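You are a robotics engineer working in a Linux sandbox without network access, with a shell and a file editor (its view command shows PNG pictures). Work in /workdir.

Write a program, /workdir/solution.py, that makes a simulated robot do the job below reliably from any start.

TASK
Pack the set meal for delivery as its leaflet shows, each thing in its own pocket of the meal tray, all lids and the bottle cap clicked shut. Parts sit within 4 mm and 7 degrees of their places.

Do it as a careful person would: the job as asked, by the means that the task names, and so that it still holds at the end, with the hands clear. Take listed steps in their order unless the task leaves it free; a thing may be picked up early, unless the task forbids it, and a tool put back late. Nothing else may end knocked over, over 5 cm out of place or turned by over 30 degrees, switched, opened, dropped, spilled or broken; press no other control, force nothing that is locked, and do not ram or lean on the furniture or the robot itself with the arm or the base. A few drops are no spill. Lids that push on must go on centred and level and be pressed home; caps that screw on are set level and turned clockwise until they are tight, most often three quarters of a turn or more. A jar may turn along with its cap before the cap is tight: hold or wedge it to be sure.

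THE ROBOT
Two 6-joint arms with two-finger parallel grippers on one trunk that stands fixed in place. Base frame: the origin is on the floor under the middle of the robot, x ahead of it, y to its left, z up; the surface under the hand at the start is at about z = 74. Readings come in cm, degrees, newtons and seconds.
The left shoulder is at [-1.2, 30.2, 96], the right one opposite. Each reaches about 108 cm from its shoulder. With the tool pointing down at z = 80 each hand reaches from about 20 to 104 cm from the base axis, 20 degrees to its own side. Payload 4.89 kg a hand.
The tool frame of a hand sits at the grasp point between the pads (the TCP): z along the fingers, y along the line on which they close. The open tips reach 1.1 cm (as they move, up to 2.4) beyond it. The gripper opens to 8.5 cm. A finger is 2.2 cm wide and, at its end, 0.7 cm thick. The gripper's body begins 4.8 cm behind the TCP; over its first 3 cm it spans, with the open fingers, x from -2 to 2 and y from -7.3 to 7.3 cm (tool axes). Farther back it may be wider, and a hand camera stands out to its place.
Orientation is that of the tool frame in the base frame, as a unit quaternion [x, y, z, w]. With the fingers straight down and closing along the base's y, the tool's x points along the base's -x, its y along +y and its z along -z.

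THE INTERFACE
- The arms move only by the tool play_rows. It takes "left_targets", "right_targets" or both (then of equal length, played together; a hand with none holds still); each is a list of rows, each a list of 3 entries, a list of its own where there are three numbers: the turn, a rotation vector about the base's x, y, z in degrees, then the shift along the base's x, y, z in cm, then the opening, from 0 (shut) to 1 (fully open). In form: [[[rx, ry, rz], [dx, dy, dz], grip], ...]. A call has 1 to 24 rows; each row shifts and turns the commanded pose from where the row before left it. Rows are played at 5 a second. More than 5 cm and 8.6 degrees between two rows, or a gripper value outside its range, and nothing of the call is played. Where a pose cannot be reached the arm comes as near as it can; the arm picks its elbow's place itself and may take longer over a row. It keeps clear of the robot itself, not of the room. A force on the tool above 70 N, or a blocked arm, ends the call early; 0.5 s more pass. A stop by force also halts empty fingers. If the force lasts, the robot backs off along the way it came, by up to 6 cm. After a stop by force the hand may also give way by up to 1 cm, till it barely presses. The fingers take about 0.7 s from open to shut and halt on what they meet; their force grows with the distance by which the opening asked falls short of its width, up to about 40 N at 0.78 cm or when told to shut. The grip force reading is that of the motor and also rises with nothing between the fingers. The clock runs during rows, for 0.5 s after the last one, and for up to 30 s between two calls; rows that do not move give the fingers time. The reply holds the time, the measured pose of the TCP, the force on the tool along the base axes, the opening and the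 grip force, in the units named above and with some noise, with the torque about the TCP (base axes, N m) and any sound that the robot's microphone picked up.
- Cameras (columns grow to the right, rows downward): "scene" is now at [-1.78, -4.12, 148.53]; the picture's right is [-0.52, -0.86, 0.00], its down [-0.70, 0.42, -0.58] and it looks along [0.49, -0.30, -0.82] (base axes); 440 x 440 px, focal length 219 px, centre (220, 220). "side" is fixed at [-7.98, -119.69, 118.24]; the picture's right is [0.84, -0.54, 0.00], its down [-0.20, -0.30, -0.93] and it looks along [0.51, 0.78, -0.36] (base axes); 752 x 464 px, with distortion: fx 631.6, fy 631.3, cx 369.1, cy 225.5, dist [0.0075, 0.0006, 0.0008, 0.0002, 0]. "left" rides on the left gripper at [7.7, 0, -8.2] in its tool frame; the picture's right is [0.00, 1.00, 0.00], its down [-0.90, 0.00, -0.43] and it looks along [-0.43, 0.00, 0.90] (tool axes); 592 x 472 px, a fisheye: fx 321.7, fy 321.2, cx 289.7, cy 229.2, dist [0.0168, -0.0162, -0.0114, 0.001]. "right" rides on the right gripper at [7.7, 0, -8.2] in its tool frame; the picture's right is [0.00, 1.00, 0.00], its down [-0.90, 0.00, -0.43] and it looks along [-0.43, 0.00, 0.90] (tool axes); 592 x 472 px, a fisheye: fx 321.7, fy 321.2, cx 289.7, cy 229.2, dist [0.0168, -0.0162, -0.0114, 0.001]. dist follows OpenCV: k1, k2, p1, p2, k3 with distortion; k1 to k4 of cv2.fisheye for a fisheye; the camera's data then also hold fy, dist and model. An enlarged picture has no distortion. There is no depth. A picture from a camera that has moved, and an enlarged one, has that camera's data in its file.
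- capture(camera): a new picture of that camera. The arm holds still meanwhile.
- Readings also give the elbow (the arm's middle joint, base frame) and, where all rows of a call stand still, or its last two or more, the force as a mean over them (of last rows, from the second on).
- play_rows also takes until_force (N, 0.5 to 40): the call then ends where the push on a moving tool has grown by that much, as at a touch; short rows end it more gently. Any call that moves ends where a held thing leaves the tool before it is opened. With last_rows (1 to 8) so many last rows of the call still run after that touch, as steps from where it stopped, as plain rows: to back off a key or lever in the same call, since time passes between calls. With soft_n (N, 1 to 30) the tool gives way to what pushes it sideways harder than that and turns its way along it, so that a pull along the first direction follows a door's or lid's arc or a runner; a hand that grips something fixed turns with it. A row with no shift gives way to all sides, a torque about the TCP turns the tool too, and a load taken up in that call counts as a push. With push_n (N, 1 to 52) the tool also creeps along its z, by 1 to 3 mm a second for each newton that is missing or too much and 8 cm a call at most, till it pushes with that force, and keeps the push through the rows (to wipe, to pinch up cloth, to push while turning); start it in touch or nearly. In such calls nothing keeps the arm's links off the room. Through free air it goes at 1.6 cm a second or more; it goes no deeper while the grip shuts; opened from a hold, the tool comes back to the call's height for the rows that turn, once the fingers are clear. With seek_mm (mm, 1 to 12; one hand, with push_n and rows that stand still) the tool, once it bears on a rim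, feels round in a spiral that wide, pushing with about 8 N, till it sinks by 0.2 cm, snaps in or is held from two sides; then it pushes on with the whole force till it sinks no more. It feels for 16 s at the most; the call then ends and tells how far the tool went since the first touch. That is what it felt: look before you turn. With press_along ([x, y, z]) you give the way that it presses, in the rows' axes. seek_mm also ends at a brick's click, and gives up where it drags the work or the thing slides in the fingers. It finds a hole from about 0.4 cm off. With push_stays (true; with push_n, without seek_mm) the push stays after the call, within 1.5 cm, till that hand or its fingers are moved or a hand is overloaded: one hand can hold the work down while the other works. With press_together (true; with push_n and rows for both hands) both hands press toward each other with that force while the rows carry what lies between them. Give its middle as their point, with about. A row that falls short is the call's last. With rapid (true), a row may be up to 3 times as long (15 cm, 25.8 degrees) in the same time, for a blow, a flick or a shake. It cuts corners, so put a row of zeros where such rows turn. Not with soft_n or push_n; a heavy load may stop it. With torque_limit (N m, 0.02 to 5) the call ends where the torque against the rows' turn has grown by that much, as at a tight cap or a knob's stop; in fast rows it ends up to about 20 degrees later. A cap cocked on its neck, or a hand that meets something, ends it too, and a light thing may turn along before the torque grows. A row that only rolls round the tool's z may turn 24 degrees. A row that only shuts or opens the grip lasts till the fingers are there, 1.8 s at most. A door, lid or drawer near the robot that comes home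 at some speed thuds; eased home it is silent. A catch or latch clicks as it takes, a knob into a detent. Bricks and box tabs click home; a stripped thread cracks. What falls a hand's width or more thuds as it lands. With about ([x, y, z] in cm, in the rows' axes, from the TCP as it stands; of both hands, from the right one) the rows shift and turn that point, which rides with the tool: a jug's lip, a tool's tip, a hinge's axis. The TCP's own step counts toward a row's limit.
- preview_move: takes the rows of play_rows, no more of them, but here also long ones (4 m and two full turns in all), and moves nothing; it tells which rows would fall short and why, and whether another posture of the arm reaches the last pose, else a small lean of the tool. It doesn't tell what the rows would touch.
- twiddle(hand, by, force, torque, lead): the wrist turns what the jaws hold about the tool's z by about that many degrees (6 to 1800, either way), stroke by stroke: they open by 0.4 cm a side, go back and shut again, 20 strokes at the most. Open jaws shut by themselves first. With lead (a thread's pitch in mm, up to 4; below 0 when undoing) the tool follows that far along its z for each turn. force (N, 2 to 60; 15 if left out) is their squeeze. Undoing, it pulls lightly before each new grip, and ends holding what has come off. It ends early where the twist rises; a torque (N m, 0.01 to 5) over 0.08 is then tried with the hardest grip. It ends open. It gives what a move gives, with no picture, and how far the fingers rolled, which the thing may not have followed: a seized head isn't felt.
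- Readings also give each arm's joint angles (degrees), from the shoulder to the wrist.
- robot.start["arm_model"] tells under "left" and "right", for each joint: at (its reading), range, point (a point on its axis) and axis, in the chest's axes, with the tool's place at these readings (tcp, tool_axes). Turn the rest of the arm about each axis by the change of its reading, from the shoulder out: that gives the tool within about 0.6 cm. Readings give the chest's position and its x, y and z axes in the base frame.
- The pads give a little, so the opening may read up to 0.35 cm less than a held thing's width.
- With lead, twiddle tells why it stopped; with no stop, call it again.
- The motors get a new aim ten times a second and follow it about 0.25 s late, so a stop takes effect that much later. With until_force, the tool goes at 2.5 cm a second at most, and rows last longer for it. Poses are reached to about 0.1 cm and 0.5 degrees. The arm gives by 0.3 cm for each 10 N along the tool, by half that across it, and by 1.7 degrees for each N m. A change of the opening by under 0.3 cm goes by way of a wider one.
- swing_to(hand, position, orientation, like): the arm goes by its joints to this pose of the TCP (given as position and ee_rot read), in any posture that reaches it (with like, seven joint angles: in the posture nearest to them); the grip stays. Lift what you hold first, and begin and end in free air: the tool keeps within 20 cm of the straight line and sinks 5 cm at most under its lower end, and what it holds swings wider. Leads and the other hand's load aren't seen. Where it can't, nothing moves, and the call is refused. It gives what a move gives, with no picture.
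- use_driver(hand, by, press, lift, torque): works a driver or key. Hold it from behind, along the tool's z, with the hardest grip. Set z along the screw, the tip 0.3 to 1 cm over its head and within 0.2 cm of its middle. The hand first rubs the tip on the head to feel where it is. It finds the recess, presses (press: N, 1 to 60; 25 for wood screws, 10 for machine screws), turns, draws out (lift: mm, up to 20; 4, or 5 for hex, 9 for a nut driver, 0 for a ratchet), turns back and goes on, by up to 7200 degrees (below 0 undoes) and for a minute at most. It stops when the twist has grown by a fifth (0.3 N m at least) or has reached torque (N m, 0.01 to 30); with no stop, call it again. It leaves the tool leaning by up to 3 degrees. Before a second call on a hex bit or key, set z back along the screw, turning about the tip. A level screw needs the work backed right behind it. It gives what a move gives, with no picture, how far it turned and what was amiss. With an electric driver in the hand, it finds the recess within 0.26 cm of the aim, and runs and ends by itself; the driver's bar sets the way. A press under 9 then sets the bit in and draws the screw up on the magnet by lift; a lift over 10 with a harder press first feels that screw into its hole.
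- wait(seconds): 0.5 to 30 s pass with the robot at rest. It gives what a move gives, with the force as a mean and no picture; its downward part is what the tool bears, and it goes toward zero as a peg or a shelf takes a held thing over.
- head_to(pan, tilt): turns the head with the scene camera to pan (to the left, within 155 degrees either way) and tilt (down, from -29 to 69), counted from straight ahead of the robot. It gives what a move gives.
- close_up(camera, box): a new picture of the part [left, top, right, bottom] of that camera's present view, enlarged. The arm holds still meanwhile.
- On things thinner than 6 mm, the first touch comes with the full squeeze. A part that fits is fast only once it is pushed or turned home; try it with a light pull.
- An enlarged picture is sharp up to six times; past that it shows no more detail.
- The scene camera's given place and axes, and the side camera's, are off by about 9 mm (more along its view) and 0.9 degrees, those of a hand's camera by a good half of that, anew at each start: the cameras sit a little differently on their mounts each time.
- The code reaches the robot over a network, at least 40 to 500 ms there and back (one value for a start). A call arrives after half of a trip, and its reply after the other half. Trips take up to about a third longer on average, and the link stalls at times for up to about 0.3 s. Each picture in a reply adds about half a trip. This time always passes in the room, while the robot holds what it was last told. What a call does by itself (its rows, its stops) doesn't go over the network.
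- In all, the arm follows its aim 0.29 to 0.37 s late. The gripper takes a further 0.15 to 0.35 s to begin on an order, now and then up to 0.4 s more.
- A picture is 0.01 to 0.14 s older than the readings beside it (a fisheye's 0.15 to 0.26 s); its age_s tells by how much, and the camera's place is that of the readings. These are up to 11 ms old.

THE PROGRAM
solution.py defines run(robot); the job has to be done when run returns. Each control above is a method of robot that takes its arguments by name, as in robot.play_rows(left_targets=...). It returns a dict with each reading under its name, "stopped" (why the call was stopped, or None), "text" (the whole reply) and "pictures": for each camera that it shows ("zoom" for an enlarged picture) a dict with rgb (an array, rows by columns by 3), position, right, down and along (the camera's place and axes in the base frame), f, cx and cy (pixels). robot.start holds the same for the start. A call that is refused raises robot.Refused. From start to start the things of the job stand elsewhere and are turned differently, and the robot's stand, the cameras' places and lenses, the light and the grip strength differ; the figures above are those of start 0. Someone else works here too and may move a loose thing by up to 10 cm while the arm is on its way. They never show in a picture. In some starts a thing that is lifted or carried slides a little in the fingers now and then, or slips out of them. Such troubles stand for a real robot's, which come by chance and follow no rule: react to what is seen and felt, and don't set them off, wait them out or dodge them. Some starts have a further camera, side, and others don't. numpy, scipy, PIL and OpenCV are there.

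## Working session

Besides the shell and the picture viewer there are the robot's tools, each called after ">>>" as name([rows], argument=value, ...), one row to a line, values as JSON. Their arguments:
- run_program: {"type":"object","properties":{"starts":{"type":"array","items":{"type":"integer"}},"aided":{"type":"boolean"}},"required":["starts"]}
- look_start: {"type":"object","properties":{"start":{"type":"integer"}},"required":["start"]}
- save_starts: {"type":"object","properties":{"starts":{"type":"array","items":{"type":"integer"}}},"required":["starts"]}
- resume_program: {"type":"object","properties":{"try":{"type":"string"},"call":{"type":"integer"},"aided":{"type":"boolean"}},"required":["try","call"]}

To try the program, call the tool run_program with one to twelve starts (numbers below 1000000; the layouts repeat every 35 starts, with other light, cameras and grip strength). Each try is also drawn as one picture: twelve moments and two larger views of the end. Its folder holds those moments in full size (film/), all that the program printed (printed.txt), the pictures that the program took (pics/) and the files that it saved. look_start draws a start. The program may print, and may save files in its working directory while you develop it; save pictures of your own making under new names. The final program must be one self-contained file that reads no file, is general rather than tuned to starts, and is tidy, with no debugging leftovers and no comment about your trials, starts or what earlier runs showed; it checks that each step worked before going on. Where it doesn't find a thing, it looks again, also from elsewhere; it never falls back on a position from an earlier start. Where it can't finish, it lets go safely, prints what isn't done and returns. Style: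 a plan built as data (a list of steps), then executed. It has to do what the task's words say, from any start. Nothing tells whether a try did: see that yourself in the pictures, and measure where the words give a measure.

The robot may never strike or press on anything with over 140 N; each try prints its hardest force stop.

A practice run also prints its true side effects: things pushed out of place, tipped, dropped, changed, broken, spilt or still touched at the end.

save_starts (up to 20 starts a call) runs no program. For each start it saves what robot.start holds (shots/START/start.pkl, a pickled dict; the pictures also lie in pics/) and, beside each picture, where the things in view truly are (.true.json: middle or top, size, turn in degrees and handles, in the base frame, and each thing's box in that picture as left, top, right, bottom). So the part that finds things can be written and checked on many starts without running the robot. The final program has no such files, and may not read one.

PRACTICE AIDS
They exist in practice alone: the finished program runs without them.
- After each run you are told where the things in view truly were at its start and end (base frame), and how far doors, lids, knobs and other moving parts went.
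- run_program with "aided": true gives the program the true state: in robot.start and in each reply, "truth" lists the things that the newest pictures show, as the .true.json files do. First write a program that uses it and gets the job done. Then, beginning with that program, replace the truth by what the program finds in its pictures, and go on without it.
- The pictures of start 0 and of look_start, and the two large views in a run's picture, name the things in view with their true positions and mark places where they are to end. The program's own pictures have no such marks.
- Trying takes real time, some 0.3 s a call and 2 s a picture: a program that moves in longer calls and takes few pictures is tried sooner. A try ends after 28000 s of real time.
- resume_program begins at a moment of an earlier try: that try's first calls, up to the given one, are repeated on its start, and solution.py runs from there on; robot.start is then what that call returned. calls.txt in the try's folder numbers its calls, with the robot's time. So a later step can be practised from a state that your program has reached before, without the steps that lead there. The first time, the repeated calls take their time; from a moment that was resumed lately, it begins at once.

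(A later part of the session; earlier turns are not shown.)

```bash
cd /workdir; cat src/c_view.py
```

```text
# ---------------------------------------------------------------- pictures

TABLE_TINT = np.float32([-0.22, 0.125])  # the blue table's chroma under white light


class View:
    """A picture with its camera. `mount` corrects the stated camera pose: a shift and a turn in its own axes."""

    def __init__(self, reply, camera, tool=None, opening=FULL_OPENING, mount=np.zeros(6), cast=np.zeros(2)):
        self.picture = picture = reply["pictures"][camera]
        self.camera, self.tool, self.opening = camera, tool, opening
        self.rgb = np.asarray(picture["rgb"], np.float32)
        self.focal = np.array([picture["f"], picture.get("fy", picture["f"])])
        self.middle = np.array([picture["cx"], picture["cy"]]) - 0.5
        self.fisheye = picture["dist"] if picture.get("model") == "fisheye" else None
        u, _, v = np.linalg.svd(np.stack([picture["right"], picture["down"], picture["along"]], 1))
        self.stated_axes = u @ v
        self.remount(mount)
        self.usable = self.find_usable()
        self.rebalance(cast)

    def remount(self, mount):
        self.place = np.asarray(self.picture["position"], float) + self.stated_axes @ mount[:3]
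        self.axes = self.stated_axes @ Rotation.from_rotvec(mount[3:], degrees=True).as_matrix()

    def stretch(self, angle):
        k, s = self.fisheye, angle * angle
        return 1 + s * (k[0] + s * (k[1] + s * (k[2] + s * k[3])))

    def project(self, points):
        q = (points - self.place) @ self.axes
        if self.fisheye is None:
            scale = 1 / np.maximum(q[..., 2], 1e-3)
        else:
            radius = np.hypot(q[..., 0], q[..., 1]) + 1e-9
            angle = np.minimum(np.arctan2(radius, q[..., 2]), 1.3)
            scale = angle * self.stretch(angle) / radius
        return q[..., :2] * scale[..., None] * self.focal + self.middle

    def rays(self, pixels):
        """Unit rays through pixels, in the camera's own axes."""
        q = (pixels - self.middle) / self.focal
        if self.fisheye is None:
            return lift3(q, 1.0) / length(lift3(q, 1.0))[..., None]
        radius = length(q) + 1e-9
        angle = radius
        for _ in range(8):
            angle = radius / self.stretch(angle)
        return lift3(q * (np.sin(angle) / radius)[..., None], np.cos(angle))

    def land(self, rays, z):
        """Where rays meet the level plane at height z."""
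        way = rays @ self.axes.T
        return self.place[:2] + way[:, :2] * ((z - self.place[2]) / way[:, 2])[:, None]

    def find_usable(self):
        """The pixels that show the room, not the lens's rim or the hand's own gripper."""
        rows, cols = self.rgb.shape[:2]
        usable = np.zeros((rows, cols), np.uint8)
        usable[2:-2, 2:-2] = 1
        if self.fisheye is not None:
            v, u = np.mgrid[:rows, :cols]
            usable[np.hypot(u - self.middle[0], v - self.middle[1]) > 0.97 * self.focal[0]] = 0
        if self.tool is not None:
            for low, high in gripper_boxes(self.opening)[1:]:
                usable[self.silhouette(self.tool.carry(box_points(low - 0.05, high + 0.05, 1.0)))] = 0
        return usable

    def rebalance(self, cast):
        """Takes the camera's colour cast out, and notes how light the table is."""
        gains = np.exp([-cast[0], 0, -cast[1]]).astype(np.float32)
        self.rgb = (np.asarray(self.picture["rgb"], np.float32) + 12) * gains - 12
        rgb = self.rgb[::4, ::4][self.usable[::4, ::4] > 0]
        red, blue = chroma(rgb).T
        bare = (blue - red > 0.14) & (red < -0.05) & (blue > 0) & (rgb[:, 1] > 50)
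        self.table_light = float(np.median(rgb[bare, 1])) if bare.sum() > 100 else 160.0

    def sample(self, points, image=None):
        """What the picture (or an image made from it) shows at a 2-d array of points, and where it shows them."""
        return self.read(self.project(points).astype(np.float32), self.rgb if image is None else image)

    def read(self, pixels, image):
        values = cv2.remap(image, pixels, None, cv2.INTER_LINEAR, borderMode=cv2.BORDER_REPLICATE)
        return values, cv2.remap(self.usable, pixels, None, cv2.INTER_NEAREST) > 0

    def plane(self, grid, z):
        """The pixels of a level grid's cells, and how steeply each is seen (0 to 1)."""
        points = lift3(grid.coarse, z)
        way = self.place - points
        steep = np.clip((way[..., 2] / length(way) - 0.5) / 0.35, 0, 1)
        return grid.refine(self.project(points)), grid.refine(steep)

    def silhouette(self, points):
        mask = np.zeros(self.rgb.shape[:2], np.uint8)
        pixels = np.round(np.clip(self.project(points), -3000, 3000)).astype(np.int32)
        return cv2.fillConvexPoly(mask, cv2.convexHull(pixels), 1) > 0

    def hide(self, kind, pose, margin):
        """Leaves out the pixels that a thing covers; of a lid that can be seen through, only its skirt."""
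        covered = self.silhouette(pose.carry(kind.corners(margin)))
        if kind.see_through:
            window = outline(kind.length - 0.7, kind.width and kind.width - 0.7)[0]
            covered &= ~np.logical_and(*(self.silhouette(pose.carry(lift3(window, z))) for z in (0.0, kind.height)))
        self.usable[covered] = 0


def chroma(rgb):
    """Red over green and blue over green, as logarithms: nearly the same in light and in shade."""
    logs = np.log(np.maximum(rgb, 0) + 12.0)
    return np.stack([logs[..., 0] - logs[..., 1], logs[..., 2] - logs[..., 1]], -1)


def colour_cast(views):
    """The commonest chroma among a camera's nearly grey pixels: that of paper and walls."""
    rgb = np.vstack([cv2.blur(view.rgb, (3, 3))[::2, ::2][view.usable[::2, ::2] > 0] for view in views])
    tone = chroma(rgb[(rgb.min(1) > 120) & (rgb.max(1) < 248)])
    not_table = np.exp(10 * np.minimum(tone[:, 0] - tone[:, 1], 0.05))
    counts, *edges = np.histogram2d(*tone.T, bins=np.arange(-0.105, 0.11, 0.01), weights=not_table)
    at = np.unravel_index(ndimage.gaussian_filter(counts, 0.7).argmax(), counts.shape)
    return np.array([edge[i] + 0.005 for edge, i in zip(edges, at)])


def redness(rgb):
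    return np.clip((chroma(rgb)[..., 0] - 0.12) / 0.3, 0, 1) * (chroma(rgb)[..., 1] > -0.35) * (rgb[..., 0] > 35)


def correlate(image, kernel):
    return cv2.filter2D(image.astype(np.float32), -1, kernel.astype(np.float32), borderType=cv2.BORDER_CONSTANT)


def tamed(misfit):
    """Misfits whose squares grow only slowly beyond 1, so that stray edges count little."""
    return np.sign(misfit) * np.sqrt(np.log1p(misfit ** 2))


def peak_along(strength):
    """For each row, where it is strongest (to a fraction of a sample) and how strong; 0 if that is at an end."""
    rows, best = np.arange(len(strength)), strength.argmax(1)
    inner = np.clip(best, 1, strength.shape[1] - 2)
    before, top, after = (strength[rows, inner + k] for k in (-1, 0, 1))
    shift = np.clip(0.5 * (before - after) / np.minimum(before - 2 * top + after, -1e-6), -0.5, 0.5)
    return inner + shift, np.where(best == inner, top, 0.0)


# ---------------------------------------------------------------- the tray

@dataclass
class Tray:
    xy: np.ndarray
    yaw: float
    top: float

    def to_base(self, local):
        return local @ turn2(self.yaw).T + self.xy

    def to_local(self, xy):
        return (xy - self.xy) @ turn2(self.yaw)

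    def gap(self, xy):
        return outside(self.to_local(xy), *TRAY_SIZE)

    def hull(self, margin=0.0):
        rim = self.to_base(outline(*np.add(TRAY_SIZE, 2 * margin), step=3.0)[0])
        return np.vstack([lift3(rim, self.top), lift3(rim, TABLE)])

    def pocket(self, name):
        pocket = POCKETS[name]
        return self.to_base(np.array([pocket.x, pocket.y])), self.yaw + pocket.turn


def tray_pattern(cell):
    """Kernels that weigh the tray's red face against its pockets and surroundings, for each turn."""
    patch = Grid(np.zeros(2), 22, cell).xy
    kernels = {}
    for yaw in range(-180, 180, 4):
        local = patch @ turn2(yaw)
        edge = outside(local, *TRAY_SIZE)
        face = edge < 0
        for p in POCKETS.values():
            face &= outside((local - (p.x, p.y)) @ turn2(p.turn), p.length, p.width) > 0
        rest = ~face & (edge < 2)
        kernels[yaw] = face / face.sum() - rest / rest.sum()
    return kernels


TRAY_CELL = 0.7
TRAY_PATTERN = tray_pattern(TRAY_CELL)


def spot_tray(view, centre, half, top):
    """The tray's rough pose from the pattern of its red face, and how well that pattern matches (0 to 1)."""
    grid = Grid(centre, half + 22, TRAY_CELL)
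    rgb, seen = view.sample(lift3(grid.xy, top))
    evidence = (redness(rgb) - 0.35) * seen
    best = (None, -np.inf)
    for yaw, kernel in TRAY_PATTERN.items():
        score = correlate(evidence, kernel)
        at = np.unravel_index(score.argmax(), score.shape)
        if score[at] > best[1]:
            best = (Tray(grid.xy[at].copy(), float(yaw), top), float(score[at]))
    return best


def tray_contour():
    """Points on the rims of the tray and of its pockets, with normals that point onto the red face."""
    points, normals = outline(*TRAY_SIZE, TRAY_CORNER + 0.3, 0.5)
    parts = [(points, -normals)]
    for p in POCKETS.values():
        points, normals = outline(p.length, p.width, 0.5, 0.4)
        parts.append((points @ turn2(p.turn).T + (p.x, p.y), normals @ turn2(p.turn).T))
    return *(np.vstack(part) for part in zip(*parts)), np.arange(sum(len(part[0]) for part in parts)) >= len(parts[0][0])


TRAY_POINTS, TRAY_NORMALS, ON_POCKET = tray_contour()


def tray_edges(view, tray, span):
    """Finds the tray's edges near their expected places: contour indices, rays, and how many were looked for."""
    steps = np.linspace(-span - 0.15, span + 0.15, int((span + 0.15) / 0.02) + 1)
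    away = (TRAY_NORMALS * (tray.to_local(view.place[:2]) - TRAY_POINTS)).sum(1) > 0
    index = np.flatnonzero(ON_POCKET | away)
    lines = lift3(tray.to_base(TRAY_POINTS[index, None] + TRAY_NORMALS[index, None] * steps[:, None]), tray.top)
    rgb, seen = view.sample(lines)
    seen = seen[:, steps > -0.1].all(1)
    rise = ndimage.gaussian_filter1d(rgb[..., 0] - 0.5 * rgb[..., 1], 1.5, axis=1, order=1) / 0.04
    at, strength = peak_along(rise)
    rows = np.arange(len(index))
    face = rgb[rows, np.minimum(at.astype(int) + 6, len(steps) - 1)]
    good = seen & (strength > 25) & (redness(face) > 0.3)
    points = lines[:, 0] + (lines[:, 1] - lines[:, 0]) * at[:, None]
    return index[good], view.rays(view.project(points[good])), int(seen.sum())


def tray_misfit(view, tray, index, rays):
    return ((tray.to_local(view.land(rays, tray.top)) - TRAY_POINTS[index]) * TRAY_NORMALS[index]).sum(1)


def fit_tray(views, tray, focus=None, mount=None, spans=(0.5, 0.25, 0.15)):
    """Refines the tray's pose, best near the point in focus, and the camera's mount if one is given.

    Returns the tray, the mount, the share of its edges in view that agree, and their number.
    """
    weight = 1 / np.hypot(1, length(tray.to_base(TRAY_POINTS) - focus) / 7) if focus is not None else np.ones(len(TRAY_POINTS))
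    first = np.r_[tray.xy, tray.yaw, [] if mount is None else mount]
    centre = np.r_[first[:3], np.zeros(len(first) - 3)]

    def unpack(x):
        for view in views if mount is not None else ():
            view.remount(x[3:])
        return Tray(x[:2].copy(), float(x[2]), tray.top)

    def misfits(x, edges):
        guess = unpack(x)
        return np.concatenate([tray_misfit(v, guess, index, rays) for v, (index, rays, _) in zip(views, edges)])

    x = first
    for span in spans:
        edges = [tray_edges(view, unpack(x), span) for view in views]
        weights = weight[np.concatenate([index for index, _, _ in edges])]
        x = least_squares(lambda x: np.r_[weights * tamed(misfits(x, edges) / (0.2 * span)), x - centre], x, max_nfev=30).x
    agree = int((np.abs(misfits(x, edges)) < 0.1).sum())
    return unpack(x), x[3:], agree / max(sum(e[2] for e in edges), 1), agree
```

```bash
cd /workdir; cat src/d_find.py src/e_arm.py
```

```text
# ---------------------------------------------------------------- the things

LEAST_MATCH = 0.3


@dataclass(eq=False)
class Thing:
    kind: Kind
    xy: np.ndarray
    yaw: float
    foot: float
    score: float = 1.0

    @property
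    def pose(self):
        return Pose(lift3(self.xy, self.foot), turn3("z", self.yaw))

    @property
    def top(self):
        return self.foot + self.kind.height

    def hull(self, margin=0.0):
        return self.pose.carry(self.kind.corners(margin))

    def gap(self, xy):
        """Distance of points from its footprint."""
        return outside((xy - self.xy) @ turn2(self.yaw), self.kind.length, self.kind.width)


def colour_features(rgb, table_light):
    tone = chroma(rgb)
    light = np.log((rgb[..., 0] + rgb[..., 1] + rgb[..., 2] + 36) / (3 * table_light + 28))
    return np.concatenate([tone, light[..., None], (tone @ TABLE_TINT / (TABLE_TINT @ TABLE_TINT))[..., None]], -1)


def within(value, limits, softness):
    return np.clip(np.minimum(value - limits[0], limits[1] - value) / softness + 0.5, 0, 1)


def colour_match(features, colour):
    match = (within(length(features[..., :2]), colour.saturation, 0.07)
             * within(features[..., 2], colour.light, 0.12) * within(features[..., 3], colour.tint, 0.25))
    if colour.hue:
        middle = np.mean(colour.hue)
        match = match * within(middle + wrap(bearing(features[..., :2]) - middle), colour.hue, 10.0)
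    return match


def bare_table(view, tint=0.33):
    """The pixels that show nothing but the table: of its tint, and without outlines."""
    rgb = cv2.GaussianBlur(view.rgb, (0, 0), 1.0)
    clipped = view.picture["rgb"][..., 2] > 245
    rgb[..., 2] = np.where(clipped, np.maximum(rgb[..., 2], 1.7 * rgb[..., 1] - 0.7 * rgb[..., 0]), rgb[..., 2])
    features = colour_features(rgb, view.table_light)
    astray = length(features[..., :2] - features[..., 3:] * TABLE_TINT)
    slope = np.hypot(*np.gradient(features[..., 2]))
    return (features[..., 3] > tint) & (astray < 0.08) & (features[..., 2] > -1.0) & (slope < 0.022) & (view.usable > 0)


def bare_share(views, grid, tint):
    """For each cell, the share of the views of it that show bare table there."""
    votes = count = 0
    for view in views:
        bare, seen = view.read(view.plane(grid, TABLE)[0], bare_table(view, tint).astype(np.float32))
        votes, count = votes + bare * seen, count + seen
    return votes / np.maximum(count, 1)


class Layer:
    """What several views agree on in one level plane: colours, and edges with their (doubled) direction."""

    def __init__(self, views, grid, z):
        colours, edges = np.zeros((grid.size, grid.size, 4), np.float32), np.zeros((grid.size, grid.size, 2), np.float32)
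        weight = np.zeros((grid.size, grid.size), np.float32)
        for view in views:
            pixels, steep = view.plane(grid, z)
            rgb, seen = view.read(pixels, view.rgb)
            trust = cv2.erode(seen.astype(np.float32), np.ones((5, 5))) * steep ** 2
            if not trust.any():
                continue
            left, top, wide, high = cv2.boundingRect((trust > 0).astype(np.uint8))
            part = np.s_[top:top + high, left:left + wide]
            rgb, trust = cv2.GaussianBlur(rgb[part], (0, 0), 0.7), trust[part]
            dx, dy = (cv2.Sobel(rgb, -1, *order, scale=1 / 8) for order in ((1, 0), (0, 1)))
            xx, yy, xy = (np.einsum("ijk,ijk->ij", a, b) for a, b in ((dx, dx), (dy, dy), (dx, dy)))
            colours[part] += colour_features(rgb, view.table_light) * trust[..., None]
            edges[part] += np.stack([xx - yy, 2 * xy], -1) * (trust / (xx + yy + 80.0))[..., None]
            weight[part] += trust
        self.grid, self.seen = grid, weight > 1e-3
        self.colours, self.edges = (total / np.maximum(weight, 1e-4)[..., None] for total in (colours, edges))

    def match(self, face, yaws):
        """For each turn, a map of how well this face fits at each cell (0 to 1)."""
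        cell = self.grid.cell
        patch = Grid(np.zeros(2), np.hypot(face.length, face.width) / 2 + 1.6, cell).xy
        coloured = colour_match(self.colours, face.colour) * self.seen
        narrow = face.width or face.length
        for yaw in yaws:
            edge = outside(patch @ turn2(yaw), face.length, face.width)
            slope = np.stack(np.gradient(edge)[::-1], -1)
            line = np.exp(-(edge / (0.8 * cell)) ** 2)
            double = heading(2 * bearing(slope)) * (line / line.sum())[..., None]
            core, halo = edge < -0.15 * narrow, (edge > min(0.5, 0.2 * narrow)) & (edge < min(1.5, 0.6 * narrow))
            crisp = sum(correlate(self.edges[..., k], double[..., k]) for k in (0, 1))
            blob = correlate(coloured, core / core.sum() - face.apart * halo / halo.sum())
            yield np.maximum(crisp, 0) ** face.crisp * np.maximum(blob, 0) ** (1 - face.crisp)


def spot_things(views, kinds, grid, foot, allowed=True):
    """The likeliest places of things of these kinds that stand at height `foot`, best first."""
    layers = {z: Layer(views, grid, foot + z) for z in {face.z for kind in kinds for face in kind.faces}}
    bare = np.minimum(4 * bare_share(views, grid, 0.4), 1)
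    found = []
    for kind in kinds:
        yaws = np.arange(0, 180, min(8.0, 60 / kind.length) if kind.width else 180)
        best, turns = np.zeros((2, grid.size, grid.size))
        for yaw, *scores in zip(yaws, *(layers[face.z].match(face, yaws) for face in kind.faces)):
            score = np.prod(scores, 0) ** (1 / len(scores)) * allowed
            turns[score > best] = yaw
            best = np.maximum(best, score)
        for _ in range(kind.count + 7):
            at = np.unravel_index(best.argmax(), best.shape)
            thing = Thing(kind, grid.xy[at].copy(), float(turns[at]), foot, float(best[at]))
            gap = thing.gap(grid.xy)
            best[gap < 1.0] = 0
            if foot == TABLE:
                thing.score *= min(0.3 + 1.4 * bare[(gap > 1.0) & (gap < 2.5)].mean(), 1)
            found.append(thing)
    return sorted(found, key=lambda thing: -thing.score)


def choose_apart(candidates, wanted, standing):
    """The best candidates that make up the wanted kinds without overlapping each other or what is known to stand."""
    chosen, wanted = [], list(wanted)
    for thing in candidates:
        clear = all(other.gap(thing.hull(-0.3)[:, :2]).min() > 0 and thing.gap(other.xy) > 0 for other in standing + chosen)
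        if thing.kind in wanted and thing.score > LEAST_MATCH and clear:
            wanted.remove(thing.kind)
            chosen.append(thing)
    return chosen


def visible_edges(view, kind, pose):
    """The pixels of a thing's rings, their outward normals in the picture, the ring points and their shading."""
    eye = pose.inverse().carry(view.place)
    parts = []
    for ring in kind.rings:
        points, normals = outline(ring.length, ring.width, ring.corner + 0.1, 0.15)
        toward = eye - lift3(points, ring.z)
        facing = (normals * toward[:, :2]).sum(1) / length(toward)
        keep = {"all": facing < 2, "far": facing < 0.0, "near": facing > 0.12}[ring.side]
        parts.append((lift3(points, ring.z)[keep], lift3(normals, 0.0)[keep], np.full(keep.sum(), ring.inside)))
    points, normals, shading = (np.concatenate(part) for part in zip(*parts))
    pixels = view.project(pose.carry(points))
    along = view.project(pose.carry(points + 0.01 * np.cross((0, 0, 1), normals))) - pixels
    across = along[:, ::-1] * (1, -1) / length(along)[:, None]
    across *= np.sign(((view.project(pose.carry(points + 0.01 * normals)) - pixels) * across).sum(1))[:, None]
    seen = view.read(pixels[None].astype(np.float32), view.rgb)[1][0]
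    return pixels[seen], across[seen], points[seen], shading[seen]


def edge_strength(view, pixels, across, shading, steps):
    """How clear an edge of the right shading is (0 to 1), at these pixel steps along each normal."""
    lines = pixels[:, None] + across[:, None] * steps[:, None]
    along = across[:, None, ::-1] * (1, -1)
    rgb = sum(view.read((lines + k * along).astype(np.float32), view.rgb)[0] for k in (-1.5, 0, 1.5)) / 3
    slope = ndimage.gaussian_filter1d(rgb, 1.6, axis=1, order=1) / (steps[1] - steps[0])
    strength = np.where(shading[:, None] == 0, length(slope), np.maximum(-shading[:, None] * slope.sum(-1) / 3 ** 0.5, 0))
    return strength / (strength + 12.0)


def moved(pose, twist, pivot):
    """The pose shifted by twist[:3] and turned by twist[3:] about a point."""
    turn = Rotation.from_rotvec(twist[3:], degrees=True).as_matrix()
    return Pose(turn @ (pose.place - pivot) + pivot + twist[:3], turn @ pose.axes)


def fit_thing(view, kind, pose, freedoms, pivot=None, scopes=(1.0, 0.25)):
    """Lays a thing's rings onto the picture's edges. Each freedom is the largest twist it may have been moved by.

    Returns its pose and how well the rings in view then lie on clear edges (0 to 1).
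    """
    freedoms, pivot = np.array(freedoms, float), pose.place if pivot is None else pivot
    amounts = np.zeros(len(freedoms))
    for scope in scopes + (0.0, 0.0):
        guess = moved(pose, amounts @ freedoms, pivot)
        pixels, across, points, shading = visible_edges(view, kind, guess)
        if len(pixels) < 12:
            return pose, 0.0
        effect = np.stack([((view.project(moved(guess, 0.01 * twist, pivot).carry(points)) - pixels) * across).sum(1)
                           for twist in freedoms], 1) * 100
        reach = np.abs(effect).max(0) * scope
        steps = np.arange(-np.ceil(reach.sum()) - 4.5, np.ceil(reach.sum()) + 4.6, 0.5)
        strength = edge_strength(view, pixels, across, shading, steps)
        if scope:
            axes = [np.linspace(-scope, scope, 2 * int(min(np.ceil(r / 1.2), 20)) + 1) for r in reach]
            trials = np.stack(np.meshgrid(*axes), -1).reshape(-1, len(axes))
            some = np.arange(0, len(pixels), 1 + len(pixels) // 90)
            at = np.round((trials @ effect[some].T - steps[0]) * 2).astype(int)
            fits = strength[some, at].mean(1) - 0.01 * ((amounts + trials) ** 2).sum(1)
            amounts = amounts + trials[fits.argmax()]
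        else:
            at, clear = peak_along(strength[:, 5:-5])
            offsets = steps[5] + at / 2
            change = least_squares(lambda d: np.r_[clear * tamed((effect @ d - offsets) / 0.5), 0.5 * (amounts + d)],
                                   np.zeros(len(amounts))).x
            amounts = amounts + change
    return moved(pose, amounts @ freedoms, pivot), float(np.mean(clear * np.exp(-(effect @ change - offsets) ** 2)))


def fit_standing(view, thing, shift, turn):
    """The thing as this view shows it, if it stands within `shift` and `turn` of where it is believed to be."""
    kind = thing.kind
    if TABLE < thing.foot < TABLE + TRAY_TOP:
        kind = replace(kind, rings=[ring for ring in kind.rings if ring.z > kind.sink])
    freedoms = [(shift, 0, 0, 0, 0, 0), (0, shift, 0, 0, 0, 0)] + [(0, 0, 0, 0, 0, turn)] * bool(kind.width)
    pose, score = fit_thing(view, kind, thing.pose, freedoms)
    return replace(thing, xy=pose.place[:2], yaw=float(bearing(pose.axes[:2, 0])), score=score)


def fit_held(view, kind, pose):
    """The pose of a thing in the fingers, and its fit. It may have slid or tipped between the pads."""
    across, none = view.tool.axes[:, 1], np.zeros(3)
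    pivot = view.tool.carry(np.array([0, 0, tip_reach(view.opening) - 0.6]))
    ahead, down = np.r_[np.cross(across, (0, 0, 1)), none], np.array([0, 0, -1.0, 0, 0, 0])
    aside, tip = np.r_[across, none], np.r_[none, across]
    turn = [(0, 0, 0, 0, 0, 2.0)] * bool(kind.width)
    firm, score = fit_thing(view, kind, pose, [0.4 * ahead, 0.3 * aside] + turn)
    starts = [moved(firm, angle * tip + 0.3 * down, pivot) for angle in range(-24, 25, 8)]
    slid = max((fit_thing(view, kind, start, [1.2 * ahead, 0.9 * down, 5 * tip], pivot) for start in starts),
               key=lambda fit: fit[1])[0]
    slid, better = fit_thing(view, kind, slid, [0.5 * ahead, 0.3 * aside, 0.5 * down, 5 * tip] + turn, pivot, scopes=())
    tag_held(view, kind, pose, firm, score, slid, better)  #dbg
    return (slid, better) if better > 1.2 * score + 0.02 else (firm, score)


# ---------------------------------------------------------------- the arms

ROW_SHIFT, ROW_TURN, MOST_ROWS = 4.4, 8.0, 24
STILL = (np.zeros(3), np.zeros(3))


class Slipped(Trouble):
    """A thing has left the fingers."""


@dataclass
class Load:
    """A thing in the hand: its pose in the tool frame, and its width between the pads."""
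    kind: Kind
    pose: Pose
    span: float


class Link:
    """The robot, its newest readings and the clicks heard so far."""

    def __init__(self, robot):
        self.robot, self.reading, self.clicks = robot, robot.start, 0

    def call(self, control, **arguments):
        try:
            self.reading = getattr(self.robot, control)(**arguments)
        except self.robot.Refused as refusal:
            raise Trouble(f"{control} was refused: {refusal}") from refusal
        self.clicks += any(word in str(self.reading.get("heard")) for word in ("snap", "click"))
        odd(self.reading, arguments)  #dbg
        return self.reading


class Arm:
    """One arm: what it can reach, and its moves."""

    def __init__(self, link, hand):
        self.link, self.hand = link, hand
        self.mount, self.cast, self.calibrated = np.zeros(6), np.zeros(2), False
        self.opening, self.load = FULL_OPENING, None
        start = link.robot.start
        self.first_view = View(start, hand, self.pose)
        model = start["arm_model"][hand]
        points, axes = np.array(model["point"]) + start["chest position"], np.array(model["axis"])
        across = axes[1]
        self.base = lift3(points[0, :2], points[1, 2])
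        self.upper, self.fore = (length(np.cross(points[b] - points[a], across)) for a, b in ((1, 3), (3, 4)))
        self.wrist_step = abs((points[6] - points[5]) @ axes[5])
        self.tool_length = abs((np.add(model["tcp"], start["chest position"]) - points[5]) @ axes[6])
        self.offset = (points[5] - self.base) @ across

    @property
    def pose(self):
        reading = self.link.reading
        return Pose(np.array(reading[self.hand + "_position"], float),
                    Rotation.from_quat(reading[self.hand + "_ee_rot"]).as_matrix())

    @property
    def width(self):
        return self.link.reading[self.hand + "_opening"]

    @property
    def force(self):
        reading = self.link.reading
        return np.array(reading.get(self.hand + "_mean force", reading[self.hand + "_wrist_force"]), float)

    def posture(self, pose):
        """For tool poses: the room left to the ends of reach, the last and first joints' angles, and the joints' places."""
        along, ahead_axis = pose.axes[..., 2], pose.axes[..., 0]
        wrist = pose.place - self.tool_length * along
        radius = np.maximum(length(wrist[..., :2] - self.base[:2]), abs(self.offset) + 0.01)
        swing = bearing(wrist - self.base) - np.degrees(np.arcsin(self.offset / radius))
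        out, across = lift3(heading(swing), 0.0), lift3(heading(swing + 90), 0.0)
        step = np.cross(along, across)
        step /= length(step)[..., None]
        bend = wrist - self.wrist_step * step
        ahead, up = ((bend - self.base) * out).sum(-1), bend[..., 2] - self.base[2]
        span = np.hypot(ahead, up)
        spare = np.minimum(self.upper + self.fore - 0.3 - span, np.minimum(span - 17.0, ahead - 6.0))
        roll = np.degrees(np.arctan2((np.cross(ahead_axis, step) * along).sum(-1), -(step * ahead_axis).sum(-1)))
        rise = np.arctan2(up, ahead) + np.arccos(
            np.clip((self.upper ** 2 + span ** 2 - self.fore ** 2) / (2 * self.upper * span), -1, 1))
        elbow = self.base + self.upper * (out * np.cos(rise)[..., None] + np.multiply.outer(np.sin(rise), (0, 0, 1)))
        return spare, roll, swing, np.stack([elbow, bend - self.offset * across, bend, wrist], -2)

    def reaches(self, pose):
        spare, roll = self.posture(pose)[:2]
        return bool(spare > 0 and abs(roll) < 172)

    def within_reach(self, pose):
        """The pose, drawn toward the middle of the arm's range as far as it takes to reach it."""
        offset = lift3(pose.place[:2] - self.base[:2], 0.0)
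        way = offset / length(offset) * np.sign(58.0 - length(offset))
        trials = pose.shifted(np.outer(np.arange(0, 32, 0.25), way))
        spare = self.posture(Pose(trials.place, np.broadcast_to(pose.axes, (128, 3, 3))))[0]
        return Pose(trials.place[np.argmax(spare > 0)], pose.axes)

    def arc(self, start, goal, inward=0.0):
        """Poses from one to the other, round the arm's base and without winding the wrist past its stop."""
        ends = []
        for pose in (start, goal):
            swing = self.posture(pose)[2]
            offset = pose.place[:2] - self.base[:2]
            ends.append([length(offset), bearing(offset), pose.place[2], swing + wrap(pose.yaw - swing), pose.lean])
        a, b = np.array(ends)
        way = np.hypot(max(a[0], b[0]) * np.radians(b[1] - a[1]), np.hypot(b[0] - a[0], b[2] - a[2])) + 2 * inward
        count = int(np.ceil(max(way / 4.0, np.hypot(b[3] - a[3], b[4] - a[4]) / 7.7, 1)))
        stations = np.linspace(a, b, count + 1)
        stations[:, 0] -= inward * np.sin(np.linspace(0, np.pi, count + 1))
        return [self.within_reach(Pose.of(lift3(self.base[:2] + r * heading(angle), z), yaw, lean))
                for r, angle, z, yaw, lean in stations]

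    def rows_through(self, poses, stride=ROW_SHIFT):
        rows, last = [], self.pose
        for pose in poses:
            shift = pose.place - last.place
            turn = Rotation.from_matrix(pose.axes @ last.axes.T).as_rotvec(degrees=True)
            count = int(np.ceil(max(length(shift) / stride, length(turn) / ROW_TURN, 1)))
            rows += [(turn / count, shift / count)] * count
            last = pose
        return rows

    def play(self, rows, **options):
        """Plays (turn, shift) rows with the present grip; returns why they were cut short, or None."""
        grip = min(self.opening / FULL_OPENING, 1.0)
        rows = [[np.round(turn, 4).tolist(), np.round(shift, 4).tolist(), grip] for turn, shift in rows]
        for first in range(0, len(rows), MOST_ROWS):
            reply = self.link.call("play_rows", **{self.hand + "_targets": rows[first:first + MOST_ROWS]}, **options)
            if self.load and self.width < self.load.span - 0.6:
                name, self.load = self.load.kind.name, None
                raise Slipped(f"the {name} slipped out of the fingers")
            if reply["stopped"]:
                return reply["stopped"]
        return None

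    def follow(self, poses, stride=ROW_SHIFT, rest=1):
        """Moves through free air and comes to rest."""
        stopped = self.play(self.rows_through(poses, stride) + [STILL] * rest)
        if stopped or length(self.pose.place - poses[-1].place) > 1.5:
            raise Trouble(f"the {self.hand} arm did not get through ({stopped})")

    def settle(self, goal, tolerance):
        """Moves straight to a pose nearby, and again until the joints' coarse steps leave it within the tolerance."""
        for _ in range(5):
            pose = self.pose
            turned = np.abs(Rotation.from_matrix(goal.axes @ pose.axes.T).as_rotvec(degrees=True)).max() > 0.32
            if not turned and (np.abs(goal.place - pose.place) < (tolerance, tolerance, 0.11)).all():
                return
            self.follow([goal if turned else Pose(goal.place, pose.axes)], 2.0, 0)

    def lower(self, z, force, stride):
        """Goes straight down to height z, or until something pushes back; says whether it did."""
        return bool(self.play(self.rows_through([self.pose.at_height(z)], stride), until_force=force))

    def set_opening(self, opening):
        self.opening = opening
        self.play([STILL])

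    def look(self):
        reply = self.link.robot.capture(camera=self.hand)
        keep(self, reply)  #dbg
        return View(reply, self.hand, self.pose, self.width, self.mount, self.cast)
```

```bash
cd /workdir; cat src/f_room.py src/g_plan.py
```

```text
# ---------------------------------------------------------------- the table and what stands on it

WORK_RADIUS = 60.0  # the meal's things are looked for within this distance of the tray
TALLEST = 26.0  # what cannot be seen through is taken to be this tall


def convex_depth(cells):
    """Signed distance, in cells, from the border of their convex hull; positive inside."""
    hull = np.zeros(cells.shape, np.uint8)
    cv2.fillConvexPoly(hull, cv2.convexHull(np.argwhere(cells)[:, ::-1].astype(np.int32)), 1)
    return ndimage.distance_transform_edt(hull) - ndimage.distance_transform_edt(1 - hull)


class Room:
    """The tray, the meal's things, the table's outline, and the heights of all that does not belong to the meal."""

    def __init__(self, tray):
        self.tray, self.loose, self.done, self.ignored = tray, [], [], []
        self.grid = Grid(tray.xy.copy(), 76.0, 1.0)
        self.depth = -tray.gap(self.grid.xy)
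        self.set_heights(np.where(self.depth > -4, 0.0, TALLEST))

    def seat(self, step):
        """The thing of this step as it sits when packed."""
        kind, foot = KINDS[step.kind], TABLE + POCKET_FLOOR
        if step.onto:
            foot += KINDS[step.onto].height - kind.sink
        return Thing(kind, *self.tray.pocket(step.onto or step.kind), foot)

    @property
    def packed(self):
        return [self.seat(step) for step in self.done]

    def without(self, thing):
        """The same room, less whatever stands just where this thing does."""
        room = copy(self)
        room.ignored = self.ignored + [thing.xy]
        return room

    def set_heights(self, heights):
        self.heights = heights
        solid = (np.arange(TALLEST + 14)[:, None, None] <= heights) & (heights > 0)
        self.distances = ndimage.distance_transform_edt(~solid) - ndimage.distance_transform_edt(solid) + solid - 0.5

    def trace_table(self, views):
        """Finds how far inside the table's edge each cell lies."""
        bare = ndimage.binary_opening(bare_share(views, self.grid, 0.45) > 0.3, np.ones((2, 2)))
        labels, _ = ndimage.label(ndimage.binary_dilation(bare, iterations=2))
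        table = bare & np.isin(labels, labels[bare & (self.tray.gap(self.grid.xy) < 8)])
        for thing in [self.tray] + self.loose:
            table |= thing.gap(self.grid.xy) < 0
        self.depth = convex_depth(table)

    def carve(self, views, bases):
        """Space is free where a view looks through it at the bare table, the tray or one of the meal's things."""
        free = np.zeros((int(TALLEST), self.grid.size, self.grid.size), bool)
        for view in views:
            clear = bare_table(view)
            for thing in [self.tray] + self.loose + self.packed:
                clear |= view.silhouette(thing.hull(1.0))
            clear = cv2.erode(clear.astype(np.uint8), np.ones((5, 5)))
            for z, level in enumerate(free, 1):
                values, seen = view.read(view.plane(self.grid, TABLE + z)[0], clear)
                level |= seen & (values > 0)
        heights = np.cumprod(~free, 0).sum(0) * (self.depth > 3)
        heights *= ndimage.binary_dilation(heights > 3, iterations=2) | ndimage.binary_opening(heights > 0, np.ones((4, 4)))
        near = self.depth > -12
        for base in bases:
            near |= length(self.grid.xy - base[:2]) < 50
        self.set_heights(np.where(convex_depth(near) > 0, heights, TALLEST))

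    def distance(self, points):
        """How far points are from everything but the table's top."""
        cells = np.moveaxis((points - lift3(self.grid.xy[0, 0], TABLE))[..., ::-1], -1, 0)
        distance = ndimage.map_coordinates(self.distances, cells, order=1, mode="nearest")
        for thing in [self.tray] + self.loose + self.packed:
            if all(length(thing.xy - xy) > 0.01 for xy in self.ignored):
                aside, above = thing.gap(points[..., :2]), points[..., 2] - thing.top
                distance = np.minimum(distance, np.where((aside > 0) & (above > 0), np.hypot(aside, above),
                                                         np.maximum(aside, above)))
        return distance

    def clearance(self, arm, poses, opening, load=None):
        """For each tool pose, the least gap left by the hand, the arm and the load."""
        points, radii = hand_shape(round(opening, 1))
        if load:
            corners = load.pose.carry(load.kind.corners())
            points, radii = np.vstack([points, corners]), np.r_[radii, np.zeros(len(corners))]
        points = poses.place[:, None] + np.einsum("kij,nj->kni", poses.axes, points)
        points = np.concatenate([points, ARM_BLEND @ arm.posture(poses)[3]], 1)
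        radii = np.r_[radii, np.full(len(ARM_BLEND), 6.0)]
        over_table = points[..., 2] - TABLE + np.where(radii > 0, 0.0, 1.0)
        return (np.minimum(self.distance(points), over_table) - radii).min(1)


# ---------------------------------------------------------------- choosing grasps and ways

HIGH = TABLE + 30.0  # the TCP's height for looking round and for waiting
LEANS = (0, 8, -8, 15, -15, 22, -22, 30, 40, 48)
RELEASE_GAP = 0.25  # between each pad and the thing when it is let go
PLACE_RISE = 4.0
CRUISE = TABLE + 8.3  # on long ways the hand and its load stay above the tallest loose thing


@dataclass
class Grasp:
    arm: Arm
    thing: Thing
    pose: Pose  # of the tool, in the thing's frame
    span: float
    opening: float
    cost: float

    @property
    def rise(self):
        return look_rise(self.thing.kind)


def look_rise(kind):
    """How far above its grasp the hand stops to measure a thing."""
    return max(kind.height - kind.hold + 2.0, 4.0, 0.3 * kind.length)


def grasp_pose(kind, turn, lean, along):
    """The tool's pose in a thing's frame, with the pads centred on its axis or `along` from its middle."""
    pose, tip = Pose.of((0, 0, 0), turn, lean), tip_reach(kind.span(turn))
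    pad = pose.carry(box_points((-1.1, 0, tip - 3.7), (1.1, 0, tip), 0.1))
    heights = pad[:, 2] - pad[:, 2].min() + kind.hold
    touching = (heights >= kind.widest[0]) & (heights <= kind.widest[1])
    return pose.shifted(lift3((along, 0) - pad[touching, :2].mean(0), kind.hold - pad[:, 2].min()))


def symmetries(thing):
    """The thing's pose in each of the turns that leave it the same."""
    return [replace(thing, yaw=thing.yaw + turn).pose for turn in range(0, 360, 180 if thing.kind.width else 10)]


def stance_costs(room, arm, poses, opening, rise, roomy):
    """How awkward it is to bring the hand straight down into each of these poses; infinite where it cannot be done."""
    poses = Pose.stack(poses)
    (low, roll), (high, _) = (arm.posture(poses.raised(z))[:2] for z in (0, rise))
    spare, costs = np.minimum(low, high), np.full(len(low), np.inf)
    able = (spare > 0.15) & (np.abs(roll) < 169)
    if able.any():
        gap = room.clearance(arm, Pose(poses.place[able], poses.axes[able]), opening)
        costs[able] = (np.where(gap > -0.1, 5 * np.maximum(1 - gap / roomy, 0) ** 2, np.inf)
                       + 0.4 * np.maximum(2.0 - spare[able], 0) + 0.002 * np.abs(roll[able]))
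    return costs


def best_release(room, arm, load, seat):
    """The best pose in which to set a load on a seat, and its cost."""
    seats, tool = symmetries(seat), load.pose.inverse()
    costs = stance_costs(room.without(seat), arm, [pose @ tool for pose in seats], load.span + 2 * RELEASE_GAP,
                         PLACE_RISE, 0.9 if seat.foot == TABLE else 0.25)
    return seats[costs.argmin()], costs.min()


def grasp_shapes(kind, rough):
    """The (turn, lean, along, cost) of grasps, the plainest first; rough ones will do for moving a thing nearer."""
    reach = kind.length / 2 - 1.6
    turns = [0, 90] if 0 < kind.width and kind.length < 7 else [0]
    alongs = [0.0] if kind.length < 7 else [0.0, -0.3 * reach, 0.3 * reach]
    if rough and kind.width:
        turns += [sign * skew for skew in (12, 24, 36) for sign in (-1, 1)]
        alongs += [share * reach for share in (-1, -0.65, 0.65, 1)]
    shapes = [(turn, lean, along, (0.06 if lean > 0 else -0.09) * lean + 0.5 * abs(along) + 0.15 * abs(wrap(turn, 90)))
              for turn in turns for lean in LEANS for along in alongs if rough or lean <= 30]
    return sorted(shapes, key=lambda shape: shape[3])


def best_grasp(room, arms, thing, seat=None):
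    """The best grasp of a thing that also lets the same hand set it on the seat, if one is given."""
    best, kind, room = None, thing.kind, room.without(thing)
    for turn, lean, along, plainness in grasp_shapes(kind, seat is None):
        if best and best.cost < plainness + 0.5:
            break
        pose, span, skew = grasp_pose(kind, turn, lean, along), kind.span(turn), np.radians(abs(wrap(turn, 90)))
        across = span / np.cos(skew) + 3.0 * np.tan(skew)
        picks = [stand @ pose for stand in symmetries(thing)]
        for arm in arms:
            if seat and not arm.calibrated:
                continue
            cost = plainness + 0.01 * length(thing.xy - arm.base[:2]) + (0 if arm.calibrated else 3)
            options = []
            for gap, extra in ((0.7, 0.0), (0.4, 0.8)) if arm.calibrated else ((1.2, 0.0),):
                opening = min(across + 2 * gap, FULL_OPENING)
                costs = stance_costs(room, arm, picks, opening, look_rise(kind), 0.9) + extra
                if opening > across + 0.7:
                    options.append((costs.min(), opening, costs.argmin()))
            pick_cost, opening, index = min(options, default=(np.inf, 0, 0))
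            cost += pick_cost
            if seat and cost < np.inf:
                cost += best_release(room, arm, Load(kind, pose.inverse(), span), seat)[1]
            if cost < (best.cost if best else np.inf):
                best = Grasp(arm, thing, thing.pose.inverse() @ picks[index], span, opening, cost)
    return best


def stopovers(room, arm, load, origin, seat):
    """Free places on the table where the arm can leave its load, those on the way from origin to seat first."""
    kind = load.kind
    spots = room.grid.xy[::2, ::2][room.depth[::2, ::2] > 5]
    spots = spots[room.distance(lift3(spots, TABLE + 0.5)) > (kind.width or kind.length) / 2 + 2.5]
    for xy in spots[np.argsort(length(spots - origin) + length(spots - seat.xy))][:260]:
        for yaw in range(0, 180, 30 if kind.width else 180):
            stop = Thing(kind, xy, float(yaw), TABLE)
            rim = stop.hull()
            free = room.distance(rim).min() > 2.5 and room.depth[room.grid.index(rim[:, :2])].min() > 3
            if free and best_release(room, arm, load, stop)[1] < 2.0:
                yield stop


def route(room, arm, goal):
    """Poses that lead up, over and down to the goal, as low as the things on the way allow."""
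    start, best, load = arm.pose, (-np.inf, None), arm.load
    lowest = max(start.place[2], goal.place[2])
    if length(goal.place[:2] - start.place[:2]) > 10:
        lowest = max(lowest, CRUISE + (length(load.pose.place) if load else 2.0))
    for z in np.arange(lowest, max(HIGH + 4, lowest + 1), 2.0):
        up = [arm.within_reach(start.at_height(h)) for h in np.arange(start.place[2] + 3, z - 1, 3)]
        down = [arm.within_reach(goal.at_height(h)) for h in np.arange(goal.place[2] + 3, z - 1, 3)[::-1]]
        for inward in (0.0, 10.0):
            poses = up + arm.arc(start.at_height(z), goal.at_height(z), inward) + down + [goal]
            dense = Pose.stack([start] + poses)
            dense = Pose(np.vstack([dense.place, (dense.place[1:] + dense.place[:-1]) / 2]),
                         np.vstack([dense.axes, dense.axes[1:]]))
            aside = np.minimum(*(length(dense.place[:, :2] - end.place[:2]) + 5 * length(dense.axes[..., 0] - end.axes[:, 0])
                                 for end in (start, goal)))
            gaps = room.clearance(arm, dense, max(arm.opening, arm.width), load)
            slack = np.where(aside < 0.3, 0, gaps - np.minimum(0.6 * aside, 1.5)).min()
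            if slack >= 0:
                return poses
            if slack > best[0]:
                best = (slack, poses)
    note('tight route', best[0])  #dbg
    return best[1]
```

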